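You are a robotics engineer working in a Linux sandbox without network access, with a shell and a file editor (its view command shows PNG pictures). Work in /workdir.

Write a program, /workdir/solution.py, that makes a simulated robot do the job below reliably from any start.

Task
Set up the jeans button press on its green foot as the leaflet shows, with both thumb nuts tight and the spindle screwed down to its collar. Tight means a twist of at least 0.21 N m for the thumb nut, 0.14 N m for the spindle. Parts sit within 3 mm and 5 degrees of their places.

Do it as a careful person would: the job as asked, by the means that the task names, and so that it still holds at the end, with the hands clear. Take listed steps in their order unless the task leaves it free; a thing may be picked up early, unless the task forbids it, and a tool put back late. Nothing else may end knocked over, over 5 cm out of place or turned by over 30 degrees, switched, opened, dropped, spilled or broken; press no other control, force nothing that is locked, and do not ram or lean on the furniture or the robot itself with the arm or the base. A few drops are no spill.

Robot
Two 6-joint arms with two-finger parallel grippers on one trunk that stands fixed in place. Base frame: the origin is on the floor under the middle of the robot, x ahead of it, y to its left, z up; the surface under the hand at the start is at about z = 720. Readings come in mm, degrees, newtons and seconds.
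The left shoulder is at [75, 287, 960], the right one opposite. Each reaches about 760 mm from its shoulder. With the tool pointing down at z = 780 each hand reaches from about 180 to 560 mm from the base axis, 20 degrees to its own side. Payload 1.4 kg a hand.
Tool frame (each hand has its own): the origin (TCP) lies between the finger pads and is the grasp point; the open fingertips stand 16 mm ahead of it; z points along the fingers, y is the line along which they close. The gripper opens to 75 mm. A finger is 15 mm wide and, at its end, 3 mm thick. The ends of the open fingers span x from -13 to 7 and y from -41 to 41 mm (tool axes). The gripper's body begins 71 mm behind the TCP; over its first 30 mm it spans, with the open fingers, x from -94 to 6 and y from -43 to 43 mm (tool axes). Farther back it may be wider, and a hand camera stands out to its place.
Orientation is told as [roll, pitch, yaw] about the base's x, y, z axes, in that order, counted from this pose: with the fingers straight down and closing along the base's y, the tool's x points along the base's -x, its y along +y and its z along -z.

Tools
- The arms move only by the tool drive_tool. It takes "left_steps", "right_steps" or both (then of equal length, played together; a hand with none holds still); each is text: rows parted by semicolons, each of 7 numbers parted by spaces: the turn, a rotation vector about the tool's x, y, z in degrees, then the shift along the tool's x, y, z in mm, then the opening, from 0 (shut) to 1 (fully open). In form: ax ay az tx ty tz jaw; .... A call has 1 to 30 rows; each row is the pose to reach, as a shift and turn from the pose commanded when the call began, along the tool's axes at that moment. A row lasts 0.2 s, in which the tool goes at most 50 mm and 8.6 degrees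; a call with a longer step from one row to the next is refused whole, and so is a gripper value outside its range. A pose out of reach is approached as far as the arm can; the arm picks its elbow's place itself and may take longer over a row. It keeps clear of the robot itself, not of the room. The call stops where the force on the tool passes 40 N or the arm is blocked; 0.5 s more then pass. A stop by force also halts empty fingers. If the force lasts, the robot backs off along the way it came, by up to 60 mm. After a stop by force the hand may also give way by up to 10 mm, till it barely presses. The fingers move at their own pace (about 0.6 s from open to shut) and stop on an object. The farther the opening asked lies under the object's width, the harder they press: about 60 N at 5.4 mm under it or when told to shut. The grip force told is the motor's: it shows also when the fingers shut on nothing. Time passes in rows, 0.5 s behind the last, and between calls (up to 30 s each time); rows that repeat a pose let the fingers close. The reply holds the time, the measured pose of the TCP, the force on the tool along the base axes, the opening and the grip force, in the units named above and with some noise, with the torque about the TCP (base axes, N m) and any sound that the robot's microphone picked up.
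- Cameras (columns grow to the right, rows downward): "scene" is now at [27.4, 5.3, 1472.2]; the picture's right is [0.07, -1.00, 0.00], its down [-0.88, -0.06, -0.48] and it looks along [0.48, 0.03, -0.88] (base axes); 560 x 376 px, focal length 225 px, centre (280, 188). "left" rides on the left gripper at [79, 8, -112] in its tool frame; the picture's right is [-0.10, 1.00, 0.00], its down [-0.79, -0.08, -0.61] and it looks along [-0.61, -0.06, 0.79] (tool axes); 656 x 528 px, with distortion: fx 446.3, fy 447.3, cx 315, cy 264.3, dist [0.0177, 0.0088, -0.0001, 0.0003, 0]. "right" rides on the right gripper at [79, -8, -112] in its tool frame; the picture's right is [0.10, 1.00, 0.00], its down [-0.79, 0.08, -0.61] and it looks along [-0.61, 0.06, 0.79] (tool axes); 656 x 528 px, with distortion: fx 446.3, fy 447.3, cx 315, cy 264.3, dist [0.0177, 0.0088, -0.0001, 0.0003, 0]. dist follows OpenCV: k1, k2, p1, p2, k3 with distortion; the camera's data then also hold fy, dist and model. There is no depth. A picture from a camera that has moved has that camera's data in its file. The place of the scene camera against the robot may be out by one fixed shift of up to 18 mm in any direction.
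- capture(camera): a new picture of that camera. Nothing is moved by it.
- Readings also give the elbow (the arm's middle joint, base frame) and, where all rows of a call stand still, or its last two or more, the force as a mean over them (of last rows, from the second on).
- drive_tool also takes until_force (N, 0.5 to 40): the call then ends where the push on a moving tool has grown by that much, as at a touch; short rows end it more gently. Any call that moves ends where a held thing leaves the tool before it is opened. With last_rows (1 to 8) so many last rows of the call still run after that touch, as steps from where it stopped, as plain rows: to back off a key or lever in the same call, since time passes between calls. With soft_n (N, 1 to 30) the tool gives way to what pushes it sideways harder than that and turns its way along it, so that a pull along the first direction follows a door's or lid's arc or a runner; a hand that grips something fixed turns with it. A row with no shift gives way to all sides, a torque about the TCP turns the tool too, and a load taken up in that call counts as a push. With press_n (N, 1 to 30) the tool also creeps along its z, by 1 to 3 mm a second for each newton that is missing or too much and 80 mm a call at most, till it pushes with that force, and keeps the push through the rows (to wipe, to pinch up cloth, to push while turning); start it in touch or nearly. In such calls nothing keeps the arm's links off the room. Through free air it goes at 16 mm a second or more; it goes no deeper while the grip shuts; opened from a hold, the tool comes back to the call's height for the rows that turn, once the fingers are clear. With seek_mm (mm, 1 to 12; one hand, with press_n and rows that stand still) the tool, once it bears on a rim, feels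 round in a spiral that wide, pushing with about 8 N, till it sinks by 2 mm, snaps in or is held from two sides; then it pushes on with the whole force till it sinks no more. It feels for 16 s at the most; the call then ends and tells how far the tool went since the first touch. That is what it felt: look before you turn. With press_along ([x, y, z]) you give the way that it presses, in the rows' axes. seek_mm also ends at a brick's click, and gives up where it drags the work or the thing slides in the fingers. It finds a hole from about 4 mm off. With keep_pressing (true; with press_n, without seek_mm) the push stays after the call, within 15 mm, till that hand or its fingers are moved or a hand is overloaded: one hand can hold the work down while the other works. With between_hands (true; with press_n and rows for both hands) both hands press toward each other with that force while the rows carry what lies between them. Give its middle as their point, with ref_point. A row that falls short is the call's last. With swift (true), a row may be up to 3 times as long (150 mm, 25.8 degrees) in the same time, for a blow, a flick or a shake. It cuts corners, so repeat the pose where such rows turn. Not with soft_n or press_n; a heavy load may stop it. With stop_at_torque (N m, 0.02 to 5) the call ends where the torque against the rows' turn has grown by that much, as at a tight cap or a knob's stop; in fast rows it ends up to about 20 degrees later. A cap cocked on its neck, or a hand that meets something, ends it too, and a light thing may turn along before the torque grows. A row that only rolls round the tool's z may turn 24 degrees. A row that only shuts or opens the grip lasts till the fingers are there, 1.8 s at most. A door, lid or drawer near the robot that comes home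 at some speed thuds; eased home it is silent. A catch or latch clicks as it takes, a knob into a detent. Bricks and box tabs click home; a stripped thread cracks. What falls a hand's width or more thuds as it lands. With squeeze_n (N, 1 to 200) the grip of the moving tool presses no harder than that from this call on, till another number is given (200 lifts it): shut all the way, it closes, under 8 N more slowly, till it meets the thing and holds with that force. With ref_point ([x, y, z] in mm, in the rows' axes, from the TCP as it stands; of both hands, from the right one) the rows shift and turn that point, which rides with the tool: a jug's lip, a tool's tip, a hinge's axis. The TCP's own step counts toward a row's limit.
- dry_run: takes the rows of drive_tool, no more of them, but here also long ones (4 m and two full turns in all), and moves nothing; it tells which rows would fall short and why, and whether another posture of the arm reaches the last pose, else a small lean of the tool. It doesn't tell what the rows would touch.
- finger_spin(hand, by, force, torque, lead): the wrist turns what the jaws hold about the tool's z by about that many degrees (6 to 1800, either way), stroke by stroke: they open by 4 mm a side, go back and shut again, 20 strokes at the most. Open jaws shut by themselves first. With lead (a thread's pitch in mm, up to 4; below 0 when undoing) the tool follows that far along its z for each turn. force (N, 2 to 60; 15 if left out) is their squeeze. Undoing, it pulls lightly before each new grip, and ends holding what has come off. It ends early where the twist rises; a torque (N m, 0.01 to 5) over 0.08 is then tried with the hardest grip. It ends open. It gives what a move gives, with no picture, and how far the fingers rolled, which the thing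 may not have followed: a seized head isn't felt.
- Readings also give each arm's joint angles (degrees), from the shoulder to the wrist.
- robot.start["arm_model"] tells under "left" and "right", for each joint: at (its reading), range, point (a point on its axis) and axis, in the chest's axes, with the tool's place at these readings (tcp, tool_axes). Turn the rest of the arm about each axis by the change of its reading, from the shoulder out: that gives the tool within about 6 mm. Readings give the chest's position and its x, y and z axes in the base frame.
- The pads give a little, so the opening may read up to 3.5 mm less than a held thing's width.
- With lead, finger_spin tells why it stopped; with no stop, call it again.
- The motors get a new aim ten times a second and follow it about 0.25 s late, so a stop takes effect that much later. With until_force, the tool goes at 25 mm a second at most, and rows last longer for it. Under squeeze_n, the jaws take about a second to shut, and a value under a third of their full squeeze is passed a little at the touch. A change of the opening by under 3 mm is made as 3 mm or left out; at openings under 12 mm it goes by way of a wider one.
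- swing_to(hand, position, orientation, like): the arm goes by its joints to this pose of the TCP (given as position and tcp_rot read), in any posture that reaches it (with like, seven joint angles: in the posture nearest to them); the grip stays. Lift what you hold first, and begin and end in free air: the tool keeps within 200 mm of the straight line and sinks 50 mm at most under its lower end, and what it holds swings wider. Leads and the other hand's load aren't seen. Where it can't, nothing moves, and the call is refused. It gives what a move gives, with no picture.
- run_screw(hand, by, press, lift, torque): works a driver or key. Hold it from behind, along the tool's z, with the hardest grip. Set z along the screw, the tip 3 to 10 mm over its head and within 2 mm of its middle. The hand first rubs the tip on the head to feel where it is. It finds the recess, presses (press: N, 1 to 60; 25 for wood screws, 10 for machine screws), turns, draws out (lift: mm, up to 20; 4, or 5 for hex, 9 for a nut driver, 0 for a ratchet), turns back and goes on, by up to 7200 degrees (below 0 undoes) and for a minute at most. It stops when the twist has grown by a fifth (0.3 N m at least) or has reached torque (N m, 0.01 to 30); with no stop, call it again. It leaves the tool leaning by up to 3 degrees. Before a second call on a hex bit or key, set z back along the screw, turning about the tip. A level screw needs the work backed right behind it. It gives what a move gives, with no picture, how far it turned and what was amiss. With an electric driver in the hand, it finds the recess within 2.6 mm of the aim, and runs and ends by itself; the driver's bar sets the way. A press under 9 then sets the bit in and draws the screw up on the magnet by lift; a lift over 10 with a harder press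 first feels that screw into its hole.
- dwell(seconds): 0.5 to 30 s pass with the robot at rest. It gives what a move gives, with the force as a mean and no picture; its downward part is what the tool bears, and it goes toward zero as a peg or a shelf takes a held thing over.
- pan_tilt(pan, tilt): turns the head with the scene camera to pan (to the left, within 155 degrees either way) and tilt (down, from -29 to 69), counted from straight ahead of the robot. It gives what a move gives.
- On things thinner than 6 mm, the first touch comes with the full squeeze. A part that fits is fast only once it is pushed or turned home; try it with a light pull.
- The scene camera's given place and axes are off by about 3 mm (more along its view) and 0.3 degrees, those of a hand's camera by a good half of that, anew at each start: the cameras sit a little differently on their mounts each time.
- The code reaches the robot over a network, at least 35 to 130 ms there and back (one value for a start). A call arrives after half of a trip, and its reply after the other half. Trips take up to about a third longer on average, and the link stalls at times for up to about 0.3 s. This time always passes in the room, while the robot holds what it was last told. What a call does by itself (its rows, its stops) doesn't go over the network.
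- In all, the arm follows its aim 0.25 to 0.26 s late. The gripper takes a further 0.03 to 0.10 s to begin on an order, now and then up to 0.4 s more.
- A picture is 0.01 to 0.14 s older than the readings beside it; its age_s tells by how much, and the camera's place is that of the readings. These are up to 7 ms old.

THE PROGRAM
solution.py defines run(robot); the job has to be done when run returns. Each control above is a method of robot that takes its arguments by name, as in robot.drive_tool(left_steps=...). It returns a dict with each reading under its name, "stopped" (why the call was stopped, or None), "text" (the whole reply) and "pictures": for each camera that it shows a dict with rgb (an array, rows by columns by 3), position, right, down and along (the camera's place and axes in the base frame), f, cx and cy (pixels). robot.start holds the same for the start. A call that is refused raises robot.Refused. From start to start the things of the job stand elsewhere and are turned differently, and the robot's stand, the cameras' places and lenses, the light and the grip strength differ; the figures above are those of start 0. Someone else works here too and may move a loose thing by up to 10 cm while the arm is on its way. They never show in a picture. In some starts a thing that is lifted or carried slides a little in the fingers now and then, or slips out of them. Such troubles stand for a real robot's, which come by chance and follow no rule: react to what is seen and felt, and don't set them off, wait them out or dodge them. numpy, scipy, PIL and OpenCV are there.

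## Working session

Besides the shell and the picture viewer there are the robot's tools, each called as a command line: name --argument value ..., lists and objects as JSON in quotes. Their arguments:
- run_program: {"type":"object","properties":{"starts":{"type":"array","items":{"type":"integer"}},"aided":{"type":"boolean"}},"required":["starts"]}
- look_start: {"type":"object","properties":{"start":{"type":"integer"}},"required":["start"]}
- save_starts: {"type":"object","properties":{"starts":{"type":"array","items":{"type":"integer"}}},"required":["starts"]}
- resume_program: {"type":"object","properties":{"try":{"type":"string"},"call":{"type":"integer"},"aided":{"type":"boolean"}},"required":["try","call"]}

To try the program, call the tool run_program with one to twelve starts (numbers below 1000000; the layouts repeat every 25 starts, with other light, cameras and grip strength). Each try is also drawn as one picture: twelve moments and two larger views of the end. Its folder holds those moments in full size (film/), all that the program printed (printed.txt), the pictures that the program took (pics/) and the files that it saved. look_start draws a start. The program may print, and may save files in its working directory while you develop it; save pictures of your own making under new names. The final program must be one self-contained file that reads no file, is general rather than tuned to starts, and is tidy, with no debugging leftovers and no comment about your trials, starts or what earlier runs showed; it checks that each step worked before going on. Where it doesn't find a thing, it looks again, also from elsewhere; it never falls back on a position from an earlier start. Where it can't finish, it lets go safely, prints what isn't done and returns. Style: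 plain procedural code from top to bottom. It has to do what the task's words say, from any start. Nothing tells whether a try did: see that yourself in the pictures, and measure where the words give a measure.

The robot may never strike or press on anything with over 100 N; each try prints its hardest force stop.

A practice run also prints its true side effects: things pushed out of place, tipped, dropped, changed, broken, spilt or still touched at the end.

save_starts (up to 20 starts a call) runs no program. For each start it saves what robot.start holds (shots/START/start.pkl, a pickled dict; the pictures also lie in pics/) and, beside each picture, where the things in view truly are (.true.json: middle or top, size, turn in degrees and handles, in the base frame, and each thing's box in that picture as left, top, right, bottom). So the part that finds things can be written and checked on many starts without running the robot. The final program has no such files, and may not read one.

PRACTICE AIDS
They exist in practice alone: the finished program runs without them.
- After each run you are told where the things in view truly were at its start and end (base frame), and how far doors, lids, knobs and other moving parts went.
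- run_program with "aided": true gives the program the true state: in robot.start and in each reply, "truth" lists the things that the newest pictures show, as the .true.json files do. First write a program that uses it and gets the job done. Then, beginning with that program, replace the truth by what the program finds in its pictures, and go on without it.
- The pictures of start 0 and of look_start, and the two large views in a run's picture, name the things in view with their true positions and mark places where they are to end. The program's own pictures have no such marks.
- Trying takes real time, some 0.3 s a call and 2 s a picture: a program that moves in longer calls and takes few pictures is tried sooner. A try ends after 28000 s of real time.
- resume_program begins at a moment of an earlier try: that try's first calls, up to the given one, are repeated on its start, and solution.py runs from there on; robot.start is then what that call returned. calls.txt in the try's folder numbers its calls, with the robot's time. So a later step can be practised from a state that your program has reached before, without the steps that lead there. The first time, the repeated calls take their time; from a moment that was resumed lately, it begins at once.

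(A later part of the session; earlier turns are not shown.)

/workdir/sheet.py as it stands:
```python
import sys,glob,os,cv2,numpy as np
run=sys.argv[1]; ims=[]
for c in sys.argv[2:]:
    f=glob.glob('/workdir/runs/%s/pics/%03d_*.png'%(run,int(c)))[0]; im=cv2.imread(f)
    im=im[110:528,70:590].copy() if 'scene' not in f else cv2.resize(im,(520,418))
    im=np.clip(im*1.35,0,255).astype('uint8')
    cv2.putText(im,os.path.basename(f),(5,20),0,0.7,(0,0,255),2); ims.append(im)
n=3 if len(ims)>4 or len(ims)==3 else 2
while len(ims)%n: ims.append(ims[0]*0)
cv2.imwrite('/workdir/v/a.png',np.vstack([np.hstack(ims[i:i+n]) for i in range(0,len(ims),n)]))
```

View /workdir/v/a.png

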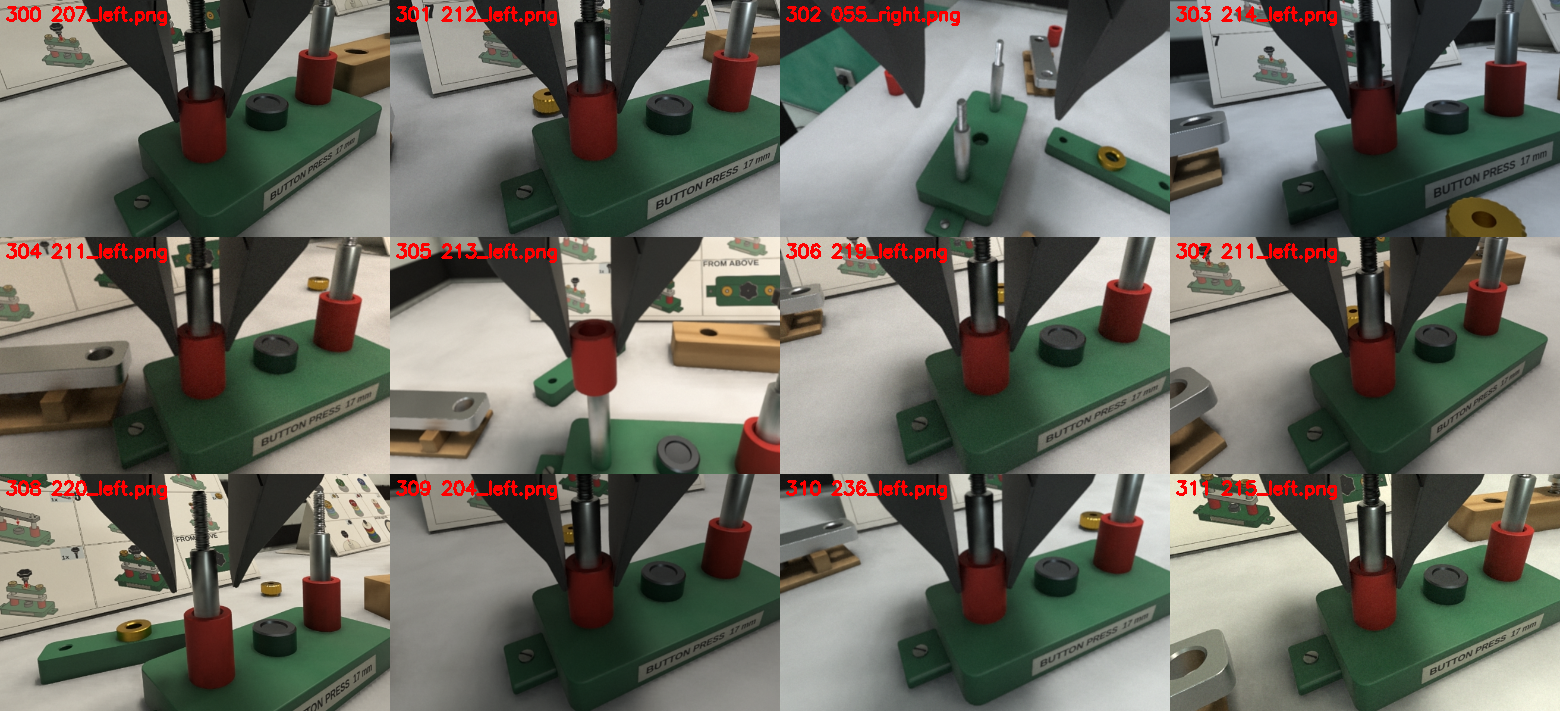

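```bash
cd /workdir && ls runs/057_start314/pics/*.png | xargs -n1 basename | sed -n 16,40p | tr '\n' ' '; grep capture runs/057_start314/calls.txt | sed -n 13,36p | cut -d' ' -f1,2 | tr '\n' ';'; cat src/c_vision.py
```

```text
055_right.png 057_scene.png 062_right.png 065_right.png 072_right.png 076_right.png 079_right.png 084_right.png 091_right.png 103_right.png 108_right.png 114_right.png 118_right.png 120_scene.png 124_right.png 128_right.png 136_right.png 139_right.png 144_right.png 151_right.png 156_right.png 170_right.png 193_right.png 199_right.png 201_scene.png 45 67.0;47 72.0;51 77.3;54 80.6;60 87.7;63 93.9;66 96.7;70 101.7;76 108.8;85 124.0;90 130.2;95 134.7;98 140.0;100 142.9;104 149.7;107 153.6;114 162.4;117 168.8;121 173.3;127 180.3;132 185.6;144 204.9;165 235.2;170 239.6;

# ---------------------------------------------------------------- pictures

FINGER_FRONT = np.array([(7, 0, -70), (7, 0, 12), (4, 0, 16), (4, 3, 16), (7, 3.5, 12), (7, 4.7, 2),
                         (7, 8, -15), (7, 11, -22), (7, 18, -36), (7, 36, -70)], float)
FINGER_PAD = np.array([(7, 0, -70), (7, 0, 12), (4, 0, 16), (-4, 0, 16), (-7, 0, 13.5), (-22.5, 0, -5),
                       (-76, 0, -70)], float)
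FACES = np.r_[[(np.cos(a), np.sin(a), 0) for a in np.arange(24) * np.pi / 12], [(0, 0, 1), (0, 0, -1)]]
FAR_RIM, NEAR_RIM, BOTTOM_RIM, OUTLINE, HOLE_RIM = range(5)
EDGE_WEIGHT = np.array([1, 0.6, 0.7, 1, 0.8])


def ramp(x, zero, one):
    return np.clip((x - zero) / (one - zero), 0, 1)


def camera_pose(picture):
    U, _, V = np.linalg.svd(np.array([picture['right'], picture['down'], picture['along']]).T)
    return pose(U @ V, picture['position'])


def prepare(picture):
    """A view: the picture balanced on the table's white, its colour maps and its lens."""
    rgb = cv2.GaussianBlur(picture['rgb'].astype(np.float32), (0, 0), 0.7)
    pixels = rgb[::4, ::4].reshape(-1, 3)
    top = pixels.max(1)
    pale = (pixels.min(1) > 0.7 * top) & (top > 70) & (top < 250)
    white = np.median(pixels[pale], 0) if pale.sum() > 200 else np.full(3, 170.0)
    rgb = rgb * (170 / white).astype(np.float32)
    r, g, b = cv2.split(cv2.GaussianBlur(rgb, (0, 0), 0.6))
    level = np.maximum(np.maximum(r, g), b) + 10
    warm = ramp((r - b) / level, 0.18, 0.35) * ramp(g / (r + 1), 0.42, 0.55)
    tint = dict(green=ramp((g - np.maximum(r, 0.85 * b)) / level, 0.07, 0.25), brass=warm, wood=warm,
                red=ramp((r - 1.6 * np.maximum(g, b)) / level, 0.1, 0.35), dark=ramp(level, 200, 20),
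                black=ramp(level, 110, 70) * ramp(np.abs(r - g) + np.abs(g - b), 30, 15))
    tint['steel'] = 1 - np.clip(tint['green'] + tint['red'] + warm, 0, 1)
    return dict(rgb=rgb, tint=tint, hidden=np.zeros(r.shape, np.uint8), camera=camera_pose(picture),
                f=np.array([picture['f'], picture.get('fy', picture['f'])]),
                centre=np.array([picture['cx'], picture['cy']]), dist=np.array(picture.get('dist', np.zeros(5)), float))


def project(view, points):
    """Pixels of points given in the camera's frame."""
    x = points[:, :2] / np.maximum(points[:, 2:], 5)
    r2 = np.minimum((x * x).sum(1, keepdims=True), 2)
    k1, k2, p1, p2, k3 = view['dist']
    x = x * (1 + r2 * (k1 + r2 * (k2 + r2 * k3))) + 2 * x[:, :1] * x[:, 1:] * [p1, p2] + (r2 + 2 * x * x) * [p2, p1]
    return x * view['f'] + view['centre']


def onto_level(view, pixel, z):
    """Where the ray through a pixel meets the height z."""
    x = np.asarray(pixel, float)
    guess = (x - view['centre']) / view['f']
    for _ in range(3):
        guess = guess + (x - project(view, np.array([[*guess * 100, 100]]))[0]) / view['f']
    ray, eye = view['camera'][:3, :3] @ [*guess, 1], view['camera'][:3, 3]
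    return eye + ray * (z - eye[2]) / min(ray[2], -0.05)


def fill(image, pixels, value=1):
    cv2.fillPoly(image, [np.round(np.clip(pixels, -5000, 5000) * 16).astype(np.int32)], value, shift=4)


def finger_mask(view, camera, gap):
    """The part of a hand camera's picture that the gripper covers."""
    mask = np.zeros_like(view['hidden'])
    for side in (-1, 1):
        for face in (FINGER_FRONT, FINGER_PAD):
            fill(mask, project(view, apply(inv(camera), (face + [0, gap / 2, 0]) * [1, side, 1])))
    a, b = project(view, apply(inv(camera), [(-35, -60, -48), (-35, 60, -48)]))
    way = (b - a) / np.linalg.norm(b - a) * 1000
    fill(mask, np.array([a - way, b + way, b + way + [0, 2000], a - way + [0, 2000]]))
    return mask


def outlines(view, model, T):
    """For each prism, the farthest first: itself, and the pixels of its nearer end and of its outline."""
    eye = inv(T)[2, 3]
    for p in sorted(model, key=lambda p: (min(eye - p['z'][0], p['z'][1] - eye, 0), p['kind'] == 'hole')):
        far, near = (project(view, apply(T, rim_at(p, z))) for z in p['z'][::1 if eye > np.mean(p['z']) else -1])
        both = near if p['kind'] == 'hole' else np.r_[far, near]
        yield p, near, cv2.convexHull(both.astype(np.float32))[:, 0]


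def silhouette(view, model, place):
    mask = np.zeros_like(view['hidden'])
    for _, _, outline in outlines(view, model, inv(view['camera']) @ place):
        fill(mask, outline)
    return mask


def grown(mask, pixels):
    return cv2.dilate(mask, cv2.getStructuringElement(cv2.MORPH_ELLIPSE, (2 * pixels + 1, 2 * pixels + 1)))


def features(rgb):
    """Colour and darkness, all zero on the bare table."""
    r, g, b = cv2.split(rgb)
    total = r + g + b + 45
    return cv2.merge([3 * (r - g) / total, 2 * (g - b) / total, 0.7 * np.clip(1 - total / 555, 0, 1)])


def search(view, model, place, span, yaws=(0,), shrink=2):
    """Slides a painted model over the picture. Returns the best likeness (1 is perfect) and that place."""
    best = (0.0, place)
    if 'features' not in view:
        seen = (view['hidden'] == 0).astype(np.float32)
        view['features'] = np.dstack([features(view['rgb']) * seen[..., None], seen])
    height, width = view['hidden'].shape
    for yaw in yaws:
        turned = flat(*place[:3, 3], yaw) @ pose(place[:3, :3], 0)
        T = inv(view['camera']) @ turned
        shapes = list(outlines(view, model, T))
        pixels = np.vstack([outline for _, _, outline in shapes])
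        band = 3 * shrink
        low = np.maximum(np.floor(pixels.min(0)) - band, -span).astype(int)
        size = (np.minimum(pixels.max(0) + band, [width + span, height + span]) - low).astype(int) // shrink + 1
        if T[2, 3] < 40 or size.min() < 4:
            continue
        canvas = np.full((3 * size[1], 3 * size[0], 4), (170, 170, 170, 0), np.float32)
        for p, end, outline in shapes:
            for face, colour in zip((outline, end), PAINT[p['colour']][::-1 if abs(place[2, 2]) > 0.7 else 1]):
                fill(canvas, (face - low + 0.5) * 3 / shrink - 0.5, (*colour, 1))
        canvas = cv2.GaussianBlur(cv2.resize(canvas, tuple(size), interpolation=cv2.INTER_AREA), (0, 0), 1.0 / shrink)
        wanted = features(canvas[..., :3].copy())
        near = grown((canvas[..., 3] > 0.3).astype(np.uint8), 3).astype(np.float32)
        steps = span // shrink
        corner = np.float32([[1, 0, steps * shrink - low[0]], [0, 1, steps * shrink - low[1]]])
        patch = cv2.warpAffine(view['features'], corner, tuple((size + 2 * steps) * shrink))
        patch = cv2.resize(patch, tuple(size + 2 * steps), interpolation=cv2.INTER_AREA)
        there, energy = patch[..., :3].copy(), (wanted ** 2).sum(2)
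        likeness = 2 * cv2.matchTemplate(there, wanted, cv2.TM_CCORR) / (
            cv2.matchTemplate((there ** 2).sum(2), near, cv2.TM_CCORR)
            + cv2.matchTemplate(0.15 + 0.85 * patch[..., 3], energy, cv2.TM_CCORR) + 1e-3)
        row, column = np.unravel_index(likeness.argmax(), likeness.shape)
        if likeness[row, column] > best[0]:
            middle = apply(turned, [0, 0, np.mean(model[0]['z'])])
            pixel = project(view, apply(inv(view['camera']), [middle]))[0] + (np.array([column, row]) - steps) * shrink
            best = (float(likeness[row, column]), flat(*(onto_level(view, pixel, middle[2]) - middle)) @ turned)
    return best


def edges(model, eye, upright):
    """Points on the edges that show from eye, with their tangents, outward ways, prisms and roles."""
    found = []

    def add(points, tangent, outward, index, role):
        n = len(points)
        found.append(np.c_[points, np.broadcast_to(tangent, (n, 3)), np.broadcast_to(outward, (n, 3)),
                           np.full(n, index), np.broadcast_to(role, n)])

    for index, p in enumerate(model):
        z0, z1 = p['z']
        if p['kind'] == 'cover' or (p['kind'] == 'under' and upright):
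            continue
        out = np.c_[p['out'], np.zeros(len(p['out']))]
        along = np.cross([0, 0, 1], out)
        for z, way in ((z1, 1), (z0, -1)):
            rim = rim_at(p, z)
            facing, end_shows = ((eye - rim) * out).sum(1) > 0, (eye[2] - z) * way > 0
            if end_shows and p['kind'] == 'hole':
                add(rim, along, -out, index, HOLE_RIM)
            elif end_shows:
                add(rim, along, out, index, np.where(facing, NEAR_RIM, FAR_RIM))
            elif p['kind'] != 'hole':
                add(rim[facing], along[facing], out[facing] + [0, 0, way], index, BOTTOM_RIM)
        middle = p['at'] - eye[:2]
        if p['kind'] == 'hole' or p['lobes'] or beside(eye[None], p)[0] < 1:
            continue
        corners = middle + p['core'] * [(1, 1), (-1, 1), (-1, -1), (1, -1)]
        ahead = np.arctan2(middle[1], middle[0])
        bearing = wrap(np.arctan2(corners[:, 1], corners[:, 0]) - ahead, 2 * np.pi)
        half = np.arcsin(np.minimum(p['radius'] / np.hypot(*corners.T), 1))
        count = max(2, int((z1 - z0) / 2))
        heights = z0 + (z1 - z0) * (np.arange(count) + 0.5) / count
        for side in (-1, 1):
            k = np.argmax(side * bearing + half)
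            angle = ahead + bearing[k] + side * (half[k] + np.pi / 2)
            way = np.array([np.cos(angle), np.sin(angle), 0])
            outline = np.c_[np.tile(eye[:2] + corners[k] + p['radius'] * way[:2], (count, 1)), heights]
            add(outline, [0, 0, 1], way, index, OUTLINE)
    found = np.vstack(found)
    start, way = found[:, :3] @ FACES.T, (eye - found[:, :3]) @ FACES.T
    way[np.abs(way) < 1e-9] = 1e-9
    shows = np.ones(len(found), bool)
    for index, p in enumerate(model):
        if p['kind'] != 'hole':
            sides = FACES[:24, :2] @ p['at'] + np.abs(FACES[:24, :2]) @ p['core'] + p['radius']
            t = (np.r_[sides, p['z'][1] - 0.2, -p['z'][0] - 0.2] - start) / way
            misses = np.where(way < 0, t, 0).max(1).clip(0) >= np.where(way > 0, t, 1).min(1)
            shows &= misses | (found[:, 9] == index)
    found = found[shows]
    return found[:, :3], found[:, 3:6], found[:, 6:9], found[:, 9].astype(int), found[:, 10].astype(int)


def edge_field(view):
    """The picture's edges at half size, each as the cosine and sine of twice its direction."""
    dx, dy = (cv2.Sobel(view['rgb'], cv2.CV_32F, *order, scale=0.125) for order in ((1, 0), (0, 1)))
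    energy = (dx * dx + dy * dy).sum(2) + 1e-3
    strength = ramp(np.sqrt(energy) / (view['rgb'].mean(2) + 30), 0.02, 0.08) * (view['hidden'] == 0) / energy
    field = np.dstack([(dy * dy - dx * dx).sum(2), -2 * (dx * dy).sum(2)]) * strength[..., None]
    return cv2.GaussianBlur(field.astype(np.float32), (0, 0), 1.5)[::2, ::2]


def search_edges(view, field, model, place, span, level=True):
    """Slides the model's edges over the picture's, at its level or else across the view. Returns the best
    likeness and that place."""
    T = inv(view['camera']) @ place
    points, tangents = edges(model, inv(T)[:3, 3], lean_of(place) < 45)[:2]
    pixels = project(view, apply(T, points))
    angles = 2 * np.arctan2(*(project(view, apply(T, points + tangents)) - pixels).T[::-1])
    spots = np.round(np.clip(pixels, -200, 900) / 2).astype(int)
    low, size, steps = spots.min(0), np.ptp(spots, axis=0) + 1, span // 2
    wanted = np.zeros((*size[::-1], 2), np.float32)
    np.add.at(wanted, tuple((spots - low).T[::-1]), np.c_[np.cos(angles), np.sin(angles)])
    patch = cv2.warpAffine(field, np.float32([[1, 0, steps - low[0]], [0, 1, steps - low[1]]]), tuple(size + 2 * steps))
    _, likeness, _, shift = cv2.minMaxLoc(cv2.matchTemplate(patch, wanted, cv2.TM_CCORR))
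    middle, shift = points.mean(0), 2 * (np.array(shift) - steps)
    if level:
        point = apply(place, middle)
        way = onto_level(view, project(view, apply(T, [middle]))[0] + shift, point[2]) - point
    else:
        way = view['camera'][:3, :2] @ (shift / view['f']) * apply(T, middle)[2]
    return likeness / len(points), flat(*way) @ place


def sample(image, pixels):
    return cv2.remap(image, pixels.astype(np.float32), None, cv2.INTER_LINEAR, borderMode=cv2.BORDER_REPLICATE)


def match_edges(view, model, T, reach, hidden):
    """Looks across each edge of the model for the picture's edge, up to reach pixels away."""
    points, tangents, outward, index, role = edges(model, inv(T)[:3, 3], lean_of(view['camera'] @ T) < 45)
    pixels = project(view, apply(T, points))
    shows = ((pixels > 4) & (pixels < np.array(hidden.shape[::-1]) - 5)).all(1)
    shows[shows] = hidden[tuple(np.round(pixels[shows, ::-1]).astype(int).T)] == 0
    if shows.sum() < 8:
        return None
    points, tangents, outward, index, role = (a[shows] for a in (points, tangents, outward, index, role))
    pixels = pixels[shows]
    along = project(view, apply(T, points + 0.2 * tangents)) - pixels
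    along /= np.linalg.norm(along, axis=1, keepdims=True) + 1e-9
    normal = np.c_[-along[:, 1], along[:, 0]]
    normal[((project(view, apply(T, points + 0.2 * outward)) - pixels) * normal).sum(1) < 0] *= -1
    steps = np.arange(-2 * reach - 6, 2 * reach + 7) * 0.5
    grid = pixels[:, None] + steps[None, :, None] * normal[:, None]
    profile = sum(sample(view['rgb'], grid + k * along[:, None]) for k in (-1.2, 0, 1.2)) / 3
    slope = np.linalg.norm(profile[:, 7:-5] - profile[:, 5:-7], axis=2)
    contrast = slope / ((profile[:, 7:-5] + profile[:, 5:-7]).mean(2) / 2 + 30)
    likely = np.ones_like(slope)
    for i in np.unique(index):
        p, mine = model[i], index == i
        dark_hole = p['kind'] == 'hole' and p['colour'] == 'black'
        tint = sample(view['tint']['dark' if dark_hole else p['colour']], grid[mine])
        inside, outside = tint[:, 1:-11], tint[:, 11:-1]
        if dark_hole:
            likely[mine] = np.clip(0.15 + 4 * (outside - inside), 0.1, 1)
        elif p['colour'] == 'steel':
            likely[mine] = np.clip(0.6 + inside - outside, 0.1, 1)
        else:
            likely[mine] = np.where(role[mine, None] == NEAR_RIM, 0.7 * np.minimum(inside, outside),
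                                    np.clip(1.75 * inside - 1.5 * outside, 0, 1))
    peak = np.zeros_like(slope, bool)
    peak[:, 1:-1] = (slope[:, 1:-1] >= slope[:, :-2]) & (slope[:, 1:-1] > slope[:, 2:])
    steps = steps[6:-6]
    score = peak * likely * contrast / (contrast + 0.12) * np.exp(-0.5 * (steps / (0.8 * reach)) ** 2)
    score *= sample(hidden, grid[:, 6:-6]) == 0
    rows, best = np.arange(len(score)), score.argmax(1).clip(1, len(steps) - 2)
    before, at, after = (slope[rows, best + k] for k in (-1, 0, 1))
    shift = steps[best] + 0.25 * np.clip((before - after) / np.minimum(before - 2 * at + after, -1e-6), -1, 1)
    weight = np.where(score[rows, best] > 0.08, np.minimum(score[rows, best] / 0.5, 1), 0) * EDGE_WEIGHT[role]
    return dict(points=points, normal=normal, pixels=pixels + shift[:, None] * normal, weight=weight, index=index)


def edge_errors(view, T, match):
    """How far each matched edge lies from the model's, and how that changes with the model's pose."""
    points = apply(T, match['points'])
    scaled = match['normal'] * view['f']
    z = points[:, 2:]
    slope = np.c_[scaled / z, -(scaled * points[:, :2]).sum(1, keepdims=True) / z ** 2] @ T[:3, :3]
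    errors = ((match['pixels'] - project(view, points)) * match['normal']).sum(1)
    return errors, np.c_[slope, np.radians(np.cross(match['points'], slope))]


def fit(view, model, expected, sigma, start=None, reach=10, hidden=None):
    """The place at which the model's edges lie on the picture's. Sigma tells how sure the expected place is,
    along and about the base's axes. Edges are sought up to reach pixels away at first, then ever nearer."""
    hidden = view['hidden'] if hidden is None else hidden
    level = np.kron(np.eye(2), expected[:3, :3]) / np.array(sigma, float)[:, None]
    prior = level.T @ level
    T0 = inv(view['camera']) @ expected
    T = T0 if start is None else inv(view['camera']) @ start
    for reach in [reach] + [nearer for nearer in (14, 10, 8, 6, 4, 3, 2) if nearer < reach]:
        match = match_edges(view, model, T, reach, hidden)
        if match is None:
            return dict(place=expected, good=0, share=0.0)
        for scale in (0.6, 0.35, 0.25):
            errors, J = edge_errors(view, T, match)
            weight = match['weight'] / (1 + (errors / max(scale * reach, 0.5)) ** 2) ** 2 / max(1, 0.1 * reach ** 2)
            info = J.T @ (J * weight[:, None])
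            T = T @ twist(np.linalg.solve(info + prior, J.T @ (weight * errors) - prior @ untwist(inv(T0) @ T)))
    good = (np.abs(edge_errors(view, T, match)[0]) < 1) & (match['weight'] > 0)
    view.setdefault('drawn', []).append((T, dict(points=match['points'].astype(np.float16)), good))  #D
    return dict(place=view['camera'] @ T, info=info, good=int(good.sum()), share=good.mean())


def merit(found):
    return found['good'] * found['share']
```

```bash
cd /workdir && python3 sheet.py 057_start314 84 91 103 108 114 118
```

```text
(no output)
```

View /workdir/v/a.png

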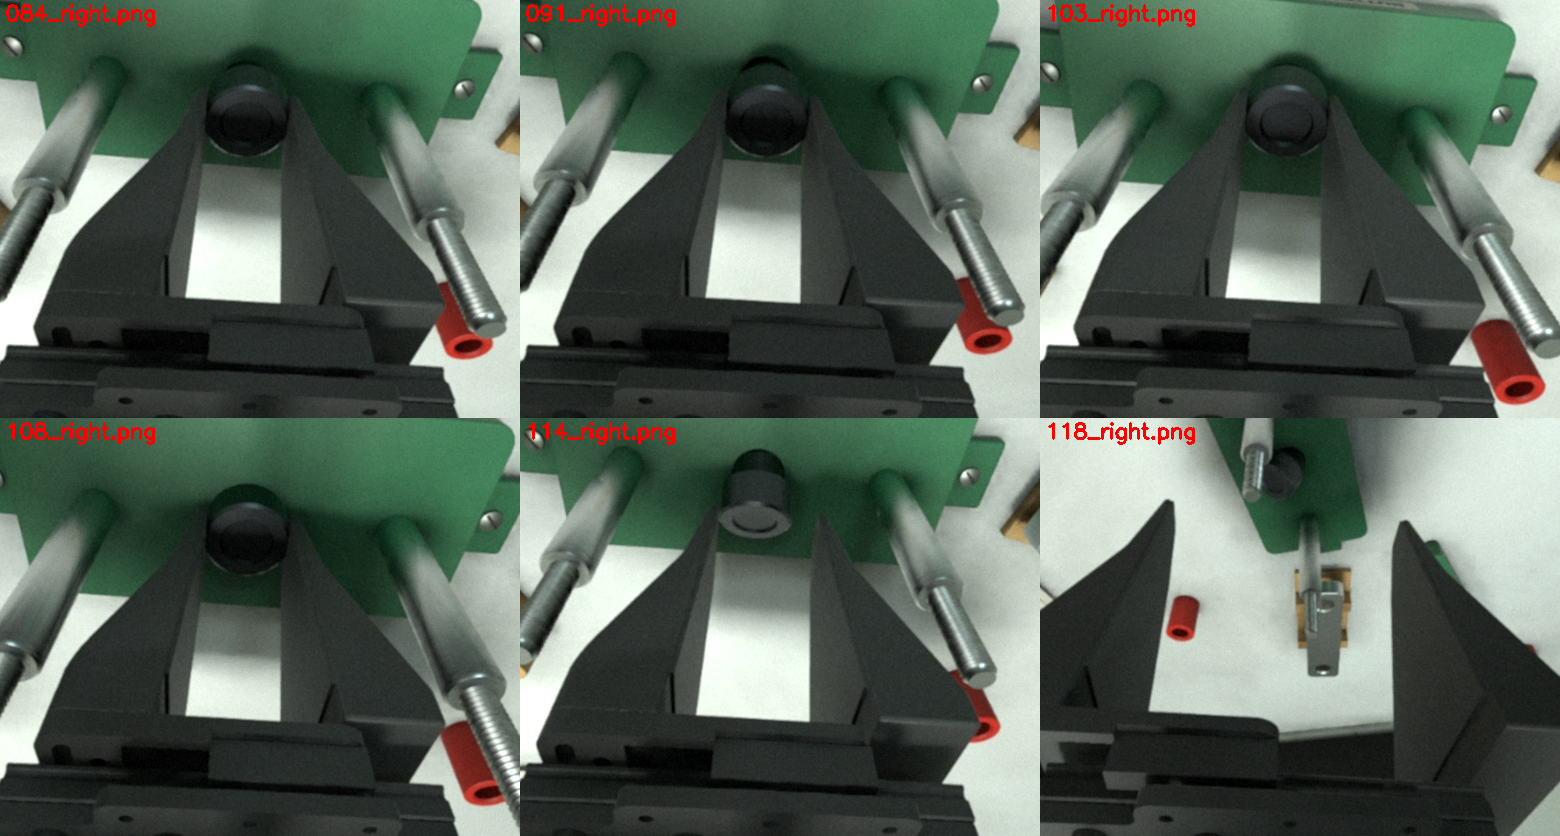

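```bash
cd /workdir && ls runs/057_start319/pics/*.png | xargs -n1 basename | sed -n 44,75p | tr '\n' ' '; ls runs/057_start319/film; cat src/e_calib.py src/z_debug.py
```

```text
218_left.png 220_scene.png 224_left.png 227_left.png 236_left.png 245_left.png 247_scene.png 251_left.png 254_left.png 258_left.png 260_scene.png 264_left.png 267_left.png 271_left.png 273_scene.png 277_left.png 280_left.png 284_left.png 286_scene.png 290_left.png 293_left.png 297_left.png 299_scene.png 303_left.png 306_left.png 310_left.png 312_scene.png 316_left.png 319_left.png 323_left.png 325_scene.png 329_left.png 00_0s.png
01_32s.png
02_73s.png
03_108s.png
04_148s.png
05_196s.png
06_265s.png
07_339s.png
08_413s.png
09_464s.png
10_489s.png
11_559s.png


# ---------------------------------------------------------------- where the hands truly are

# The unknown errors: for each arm six joint offsets and the camera's seat, then the foot's x, y, yaw and z.
OFFSETS = {'left': slice(0, 6), 'right': slice(12, 18)}
SEATS = {'left': slice(6, 12), 'right': slice(18, 24)}
ERROR_SIZES = np.r_[np.tile([0.8, 0.8, 1.2, 2.2, 1.3, 2.7, 1.7, 1.7, 2.2, 0.22, 0.22, 0.22], 2), 14, 14, 3, 2]
GIVE = np.array([0, 0.04, 0, 0.55, 0.2, 0.1])   # degrees for each N m, not shown in the readings


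def sag(hand, q):
    """How far the joints give under the arm's weight and its load."""
    T, axes, points = chain(hand, q)
    centres = np.array([(points[1] + points[2]) / 2, (points[2] + points[3]) / 2, points[3], points[4],
                        points[4] + 70 * T[:3, 2], apply(T, [79, 0, -112]), T[:3, 3]])
    masses = np.array([1.3, 1.0, 0.45, 0.4, 0.65, 0.08, STATE['load'][hand]])
    levers = np.cross(axes[:, None], centres[None] - points[:, None])[..., 2]
    return -9.81e-3 * GIVE * ((levers * (np.arange(6)[:, None] <= [1, 2, 3, 4, 5, 5, 5])) @ masses)


def read_pose(hand):
    reply = STATE['reply']
    R = Rotation.from_euler('xyz', reply[hand + '_tcp_rot'], degrees=True).as_matrix()
    return pose(R @ DOWN, reply[hand + '_position'])


def true_joints(hand, read):
    q = joints(hand, read)
    return q + STATE['errors'][OFFSETS[hand]] + sag(hand, q)


def read_joints(hand, T):
    q = joints(hand, T) - STATE['errors'][OFFSETS[hand]]
    return q - sag(hand, q)


def tool(hand):
    return chain(hand, true_joints(hand, read_pose(hand)))[0]


def mount(hand):
    return STATE['mount'][hand] @ twist(STATE['errors'][SEATS[hand]])


def foot_place():
    x, y, yaw, z = STATE['errors'][24:]
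    return STATE['foot'] @ flat(x, y, z, yaw)


def swings(axes, points, T):
    """How T moves, in its own frame, for each degree about each of the axes."""
    return np.r_[T[:3, :3].T @ np.radians(np.cross(axes, T[:3, 3] - points)).T, T[:3, :3].T @ axes.T]


def solve_errors():
    """Finds the errors with which all pictures of the foot agree best."""
    for step in range(4):
        normal = np.diag(1 / ERROR_SIZES ** 2)
        pull = -normal @ STATE['errors']
        foot = foot_place()
        for hand, q, seen, info in STATE['foot views']:
            T, axes, points = chain(hand, q + STATE['errors'][OFFSETS[hand]])
            camera = T @ mount(hand)
            by_joints = swings(axes, points, foot)
            J = np.zeros((6, 28))
            J[:, OFFSETS[hand]] = by_joints
            J[:, SEATS[hand]] = np.c_[np.r_[foot[:3, :3].T @ camera[:3, :3], np.zeros((3, 3))],
                                      swings(camera[:3, :3].T, camera[:3, 3], foot)]
            J[[0, 1, 5, 2], [24, 25, 26, 27]] = -1
            misfit = untwist(inv(foot) @ camera @ seen)
            noise = 0.08 ** 2 * by_joints @ by_joints.T + np.diag([0.2, 0.2, 0.2, 0.05, 0.05, 0.05]) ** 2
            weight = np.linalg.inv(np.linalg.inv(info + 1e-4 * np.eye(6)) + noise)
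            if step > 1:
                weight /= 1 + misfit @ weight @ misfit / 30
            normal += J.T @ weight @ J
            pull -= J.T @ weight @ misfit
        STATE['errors'] = STATE['errors'] + np.linalg.solve(normal, pull)


def look(hand):
    """A view from the hand's camera, placed where the camera truly is."""
    STATE['reply'] = STATE['robot'].dwell(seconds=0.5)
    view = prepare(STATE['robot'].capture(camera=hand)['pictures'][hand])
    view['joints'] = true_joints(hand, view['camera'] @ inv(STATE['mount'][hand]))
    view['tool'] = chain(hand, view['joints'])[0]
    view['camera'] = view['tool'] @ mount(hand)
    view['hand'], view['hidden'] = hand, grown(finger_mask(view, mount(hand), gap_of(hand)), 6)
    keep(hand, view)  #D
    return view

import pickle, time, zlib
np.set_printoptions(precision=1, suppress=True, linewidth=220)
def drawn(view, scale=1, last=9):
    im=np.clip(view['rgb'][:,:,::-1],0,255).astype(np.uint8); im=cv2.resize(im,None,fx=scale,fy=scale,interpolation=cv2.INTER_CUBIC)
    cs,_=cv2.findContours(cv2.resize(view['hidden'],None,fx=scale,fy=scale),cv2.RETR_LIST,cv2.CHAIN_APPROX_NONE); cv2.drawContours(im,cs,-1,(255,128,0),1)
    for T,M,good in view.get('drawn',[])[-last:]:
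        uv=(project(view,apply(T,M['points']))+.5)*scale-.5
        for p,g in zip(uv,good): cv2.circle(im,tuple(int(round(x)) for x in p),1,(0,255,255) if g else (255,0,255),-1)
    return im[::-1,::-1].copy()
import copy, traceback
KEPT=[]; DEBUG=open('debug.txt','a',buffering=1) if __name__!='dev' else None
def say(*a):
    print('[%d %.0f]'%(CALLS[0],STATE['reply']['time_s']),*[round(float(x),2) if isinstance(x,(float,np.floating)) else ({k:round(float(v),2) if isinstance(v,(float,np.floating)) else v for k,v in x.items()} if isinstance(x,dict) else x) for x in a],file=DEBUG)
SNAPS={}; CALLS=[0]; TRACE=[]; TRUTH=[None]; RAW=[None]
def trace(hand,options):
    r=STATE['reply']; TRACE.append(dict(call=CALLS[0],hand=hand,cmd=STATE['command'][hand].copy(),read=read_pose(hand),tool=tool(hand),options=options,F=r[hand+'_wrist_force'],T=r[hand+'_torque'],gap=gap_of(hand),grip=r[hand+'_gripper_force'],stopped=r['stopped'],t=r['time_s'],text=extra(r)))
    if 'sound' in r['text'] or 'heard' in r['text']: say('   SOUND',extra(r))
def rep(plan, tag):
    h = plan['hand']; r = STATE['reply']
    say(tag, 'rise', rise_of(plan), 'xy', (tool(h) @ plan['held'])[:2, 3] - (plan['foot'] @ plan['seat'])[:2, 3], 'lag', lag(h), 'T', r[h + '_torque'][2], 'F', r[h + '_wrist_force'][2], 'gap', gap_of(h), r[h + '_gripper_force'])
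def extra(r):
    return ' | '.join(l for l in r['text'].splitlines() if not l.startswith(('time_s','left_','right_','chest','head pan')))
def restore(robot):
    import zlib,base64
    STATE.clear(); STATE.update(pickle.loads(zlib.decompress(base64.b64decode(SAVED[1])))); CALLS[0]=SAVED[0]
    STATE.update(robot=robot,reply=robot.start,clouds={}); STATE.setdefault('strain',{h:np.zeros(6) for h in SIDE}); STATE['distance']={k:m.astype(float) for k,m in STATE['distance'].items()}
def truth(name):
    return [(t['centre'],t['yaw'],t.get('tilt')) for t in TRUTH[0] or [] if name in t['name']]
def keep(hand,view):
    KEPT.append(dict(call=CALLS[0],hand=hand,raw={k:x for k,x in RAW[0].items() if k!='rgb'},truth=TRUTH[0],gap=gap_of(hand) if hand in SIDE else 0,camera=view['camera'],tool=view.get('tool'),joints=view.get('joints'),drawn=view.setdefault('drawn',[]),hidden=zlib.compress(np.packbits(view['hidden']).tobytes())))
class Spy:
    def __init__(s,r): s.r=r; s.start=r.start; s.Refused=r.Refused
    def __getattr__(s,n):
        def f(**k):
            SNAPS[CALLS[0]]=pickle.dumps({a:v for a,v in STATE.items() if a not in('robot','reply','clouds','distance')})
            out=getattr(s.r,n)(**k); CALLS[0]+=1
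            if n=='capture': RAW[0]=out['pictures'][k['camera']]; TRUTH[0]=out.get('truth')
            return out
        return f
def snapshot():
    return copy.deepcopy({k:v for k,v in STATE.items() if k not in('robot','reply','clouds')})
def debug_run(f):
    def g(robot):
        try: f(Spy(robot))
        except Exception: print(traceback.format_exc()[-160:]); say(traceback.format_exc()[-1200:])
        pickle.dump(dict(snaps=SNAPS,trace=TRACE,state=snapshot(),views=KEPT),open('log.pkl','wb'))
    return g
run=debug_run(run)


def lag(hand):
    return joints(hand, STATE['command'][hand]) - joints(hand, read_pose(hand))
```

```bash
cd /workdir && python3 sheet.py 057_start319 224 236 245 251 254 247
```

```text
(no output)
```

View /workdir/v/a.png

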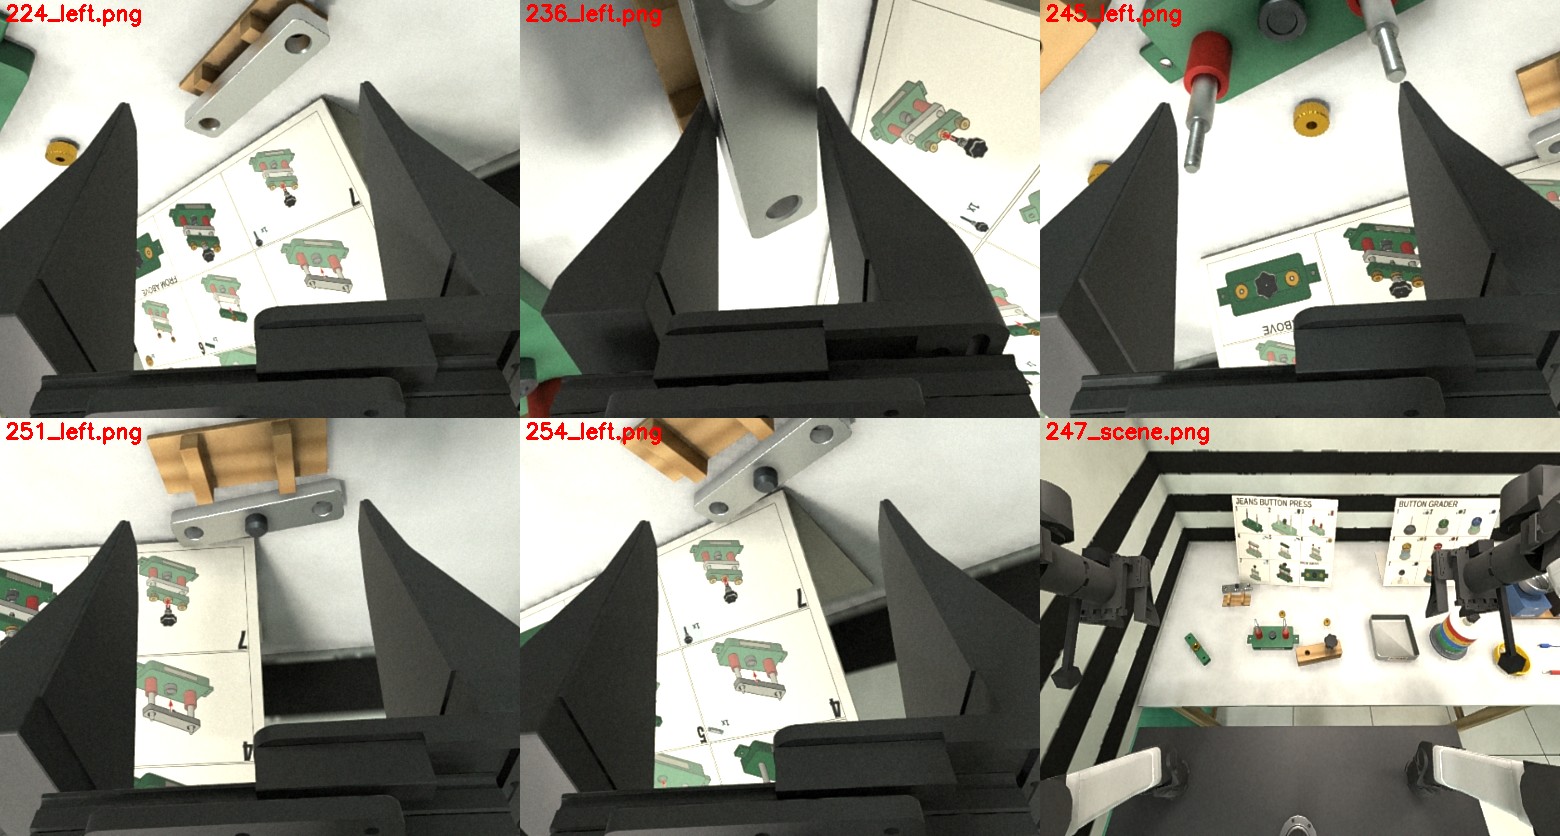

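```bash
cd /workdir && cat t_mc.py; cat src/k_screw.py | head -130; nproc
```

```text
"""Monte Carlo of the planner on dropped parts: python3 t_mc.py PARITY N"""
from dev import *
import dev,time,sys,glob,re,collections
dev.say=lambda *a:None
rng=np.random.default_rng(int(sys.argv[1])); N=int(sys.argv[2])
only=sys.argv[3].split(',') if len(sys.argv)>3 else None
dirs=sorted(glob.glob('runs/049_start*')+glob.glob('runs/050_start*')+['runs/054_start224'])[int(sys.argv[1])%2::2]
REST={'die':(90,90,180,0),'sleeve':(0,90),'plate':(60,90,180),'bridge':(0,90,180),'nut':(0,180,90),'spindle':(107,77,180)}
import os; OLD=open('mc0.txt').read()+open('mc1.txt').read()
count=collections.Counter(); fails=collections.Counter()
def settle(name,T):
    lean=lean_of(T); target=min(PARTS[name]['leans'],key=lambda l:abs(l-lean))
    z=T[:3,2]; ax=np.cross([0,0,1],z); n=np.linalg.norm(ax)
    R=turn(ax/n*(target-lean))@T[:3,:3] if n>1e-6 else T[:3,:3]
    return resting_on(name,R,np.r_[middle_of(name,T)[:2],TABLE])
for d in dirs:
    L=pickle.load(open(d+'/log.pkl','rb')); text=open(d+'/debug.txt').read()
    starts=[None]+[int(c) for c in re.findall(r'\[(\d+) \d+\] FITTED',text)]
    starts[0]=int(re.search(r'\[(\d+) \d+\] errors',text).group(1))
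    for k,(name,seat) in enumerate(STEPS):
        if k>=len(starts) or (only and name not in only): continue
        STATE.clear(); STATE.update(pickle.loads(L['snaps'][starts[k]+2])); STATE['distance']=L['state']['distance']; STATE['clouds']={}
        wanted,inside=holder(name); own=[s for s in STATE['loose'] if s[1]==wanted]
        if not own: continue
        home=(own[0][2]@inside)[:3,3]
        if wanted==name: STATE['loose'].remove(own[0]) if False else STATE.update(loose=[s for s in STATE['loose'] if s is not own[0]])
        STATE['taken'].add(name); STATE['tried']=dict(take=[],turn=[])
        for n in range(N):
            for _ in range(50):
                f=rng.choice([0,rng.uniform()]); p=home+(foot_place()[:3,3]-home)*f+np.r_[rng.normal(0,55,2),0]; p[2]=TABLE
                lean=rng.choice(REST[name]); P=resting_on(name,about(2,rng.uniform(0,360))@about(0,lean),p)
                pts=apply(P,np.vstack([rim_at(q,z) for q in MODELS[name] for z in q['z']]))
                if distance_to(pts,press_things()+loose_things()).min()>0 and distance('edge',pts).min()>3 and distance('thing',pts).min()>0: break
            else: continue
            if os.environ.get('REDO') and str(middle_of(name,P)[:2].round()) not in OLD: continue
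            first=P; why='loops'; near=distance_to(pts,press_things()+loose_things()).min()
            for rnd in range(5):
                try: plan,_=choose(name,seat,[P])
                except Trouble: why='none%d'%rnd; break
                if 'down' not in plan: why=None; break
                T=grip_pose(plan['how'],P,plan['yaw'],plan['tilt']); P=settle(name,plan['down']@inv(T)@P)
            count[name,lean]+=1
            if why:
                fails[name,lean]+=1; m=middle_of(name,first)
                print(d[-3:],name,lean,why,m[:2].round(),'reach',round(min(np.hypot(*(m-arm_base(h))[:2]) for h in SIDE)),'near',round(near),flush=True)
for k in sorted(count): print('SUM',k[0],k[1],fails[k],count[k])


# ---------------------------------------------------------------- screwing

STROKE_GAP = 14.0
TWIST_MARGIN = 0.1   # N m, for the joints' friction in the reading


def arc(plan, start, end, rise, pitch=0.0):
    """Tool poses that turn about the thread's axis from one yaw to another."""
    yaws = np.linspace(start, end, max(int(np.ceil(abs(end - start) / 7.5)), 1) + 1)[1:]
    return [flat(z=rise + pitch * (yaw - start) / 360) @ holding_at(plan, yaw) for yaw in yaws]


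def turn_through(plan, start, end, rise, push=0.0):
    """Turns the held part clockwise along its thread. Returns the twist that the wrist reads at the end."""
    steer(plan, arc(plan, start, end, rise, PARTS[plan['name']]['pitch']), [0, 0, -push])
    return STATE['reply'][plan['hand'] + '_torque'][2]


def start_nut(plan):
    """Sets the held nut on its stud and turns it till a light pull doesn't take it off."""
    hand, how, rim = plan['hand'], plan['how'], PARTS['nut']['rims'][0]
    seat, things = foot_place() @ plan['seat'], press_things()
    first, last = stroke_range(hand, how, seat, plan['tilt'], rim + 15, things)
    first = plan['seat_yaw'] = max(np.arange(first, min(last + 75, first - 1), -10), key=lambda yaw: round(
        ease(hand, grip_pose(how, seat, yaw, plan['tilt']), rim + 15, how['width'], things), 1))
    last = max(last, first - 150)
    bring(plan, rim + 4)
    for _ in range(5):
        pass_rim(plan, rim)
        yaw = last if apart(tool(hand) @ plan['held'], plan['foot'] @ plan['seat']) < 7 else first
        turn_through(plan, first, yaw, min(rise_of(plan), THREAD), push=4)
        rep(plan, 'turned')  #D
        before = tool(hand)
        steer(plan, line(before, flat(z=8) @ before, 2), [0, 0, 2])
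        rep(plan, 'pulled')  #D
        measure(plan, 0.5)
        stays = tool(hand)[2, 3] < before[2, 3] + 7 and 3 < rise_of(plan) < rim + 2.5
        if stays and apart(tool(hand) @ plan['held'], plan['foot'] @ plan['seat']) < 8.5:
            let_go(plan, STROKE_GAP)
            return
        move(hand, flat(z=max(rim + 12 - rise_of(plan), 1)) @ tool(hand), step=4)
        glide(hand, arc(plan, yaw, first, rim + 12))
    raise Trouble('its thread does not take')


def plan_strokes(name, seat):
    """The hand and tilt that give the longest strokes."""
    how, plans = GRIPS[name], []
    for way in grips_for(name, job='turn'):
        first, last = stroke_range(way['hand'], how, foot_place() @ seat, way['tilt'], THREAD + 25, press_things())
        span = (first - last) // how['period'] * how['period'] if how['period'] else first - last
        first = (first + last + span) / 2
        rating = np.sqrt(way['ease']) * min(span, 200) * (1 if parked(way['hand']) else 1.1)
        plans.append(dict(way, ease=rating, seat=seat, foot=foot_place(), seat_yaw=first, first=first,
                          last=first - span, held=inv(grip_pose(how, flat(), 0, way['tilt']))))
    plan = max(plans, key=lambda plan: plan['ease'])
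    if not plan['ease']:
        raise Trouble('no hand can turn it')
    STATE['tried']['turn'].append(plan)
    say('strokes', plan['hand'], plan['tilt'], plan['first'], plan['last'])  #D
    return plan


def next_hold(plan, rise):
    """Looks at the part on its thread. Returns its rise, and the yaw at which the fingers fit it for a stroke."""
    seen, period = seen_in_line(plan, rise), plan['how']['period']
    if not period:
        return seen[2, 3], plan['first']
    return seen[2, 3], plan['first'] + 6 - (plan['first'] + 6 - yaw_of(plan['foot'] @ plan['seat'] @ seen)) % period


def stroke(plan, start, rise, idle):
    """One stroke, in short steps near the seat and in tiny ones once the part bears on it. It ends where the
    fingers slip. Returns the twists beyond the idle one that were read last, while it bore."""
    part, last = PARTS[plan['name']], plan['last']
    yaw, bearing = start, []
    while yaw > last - 4 * len(bearing[:1]) and len(bearing) < 8:
        before = tool(plan['hand']) @ plan['held']
        end = yaw - 3 if bearing else max(yaw - (part['step'] if rise < 3 else 360), last)
        level = max(rise - part['pitch'] * (start - yaw) / 360, 0)
        wrench = turn_through(plan, yaw, end, level, 3 * (rise > THREAD - 1.5)) - idle
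        say('  twist', wrench, 'idle', idle, 'grip', STATE['reply'][plan['hand'] + '_gripper_force'], 'gap', gap_of(plan['hand']), 'rise', rise, rise_of(plan), 'walk', apart(before, tool(plan['hand']) @ plan['held'])) if wrench > 0.1 or end <= last else 0  #D
        yaw = end
        if bearing or wrench > 0.6 * part['tight'] + 0.03:
            bearing.append(wrench)
            slips = wrench < max(bearing) - 0.08 or apart(before, tool(plan['hand']) @ plan['held']) > 4
            if slips or is_tight(plan, bearing):
                break
    return bearing or [wrench]


def is_tight(plan, twists):
    return sum(wrench > PARTS[plan['name']]['tight'] + TWIST_MARGIN for wrench in twists) > 1


def screw_down(name, seat, rise):
    """Turns a part that sits on its thread, stroke by stroke, until it is down and tight.

    The fingers' squeeze limits the twist, as they slip. It is raised until the wrist reads enough."""
    plan, part = plan_strokes(name, seat), PARTS[name]
    hand, first, last, gap = plan['hand'], plan['first'], plan['last'], plan['how']['width'] + STROKE_GAP
    park(other(hand))
    travel(hand, flat(z=rise + 25) @ holding_at(plan), gap)
    rise, start = next_hold(plan, rise)
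    move(hand, flat(z=rise) @ holding_at(plan, start), step=8)
    advance = part['pitch'] * (first - last) / 360
    squeeze, idle, recent, unseen, spent, due = part['turning'], [0.09], [], 0, 0.0, rise
    while spent < due + 5 + 6 * advance:
        STATE['plan'] = plan
        set_fingers(hand, 0, squeeze)
        friction = np.clip(np.median(idle), 0.04, 0.2)
        twists = stroke(plan, start, rise, friction)
        bears = max(twists) > 0.6 * part['tight']
        recent = recent[-8:] + twists if bears else []
        if is_tight(plan, recent):
            let_go(plan, STROKE_GAP)
            if seen_in_line(plan, 0)[2, 3] > 4:
                raise Trouble('it is tight before it is down')
            return
        if rise > 3:
            idle.append(friction + twists[-1])
        if bears or spent > due + 2.5:
            squeeze = min(1.3 * squeeze, 2.2 * part['turning'])
        set_fingers(hand, gap)
        STATE['plan'] = None
        rise, spent, unseen, start = max(rise - advance, 0), spent + advance, unseen + 1, first
        glide(hand, arc(plan, first + wrap(yaw_of(tool(hand)) - first + 150) - 150, first, rise))
        if unseen > 2 or bears:
2
```

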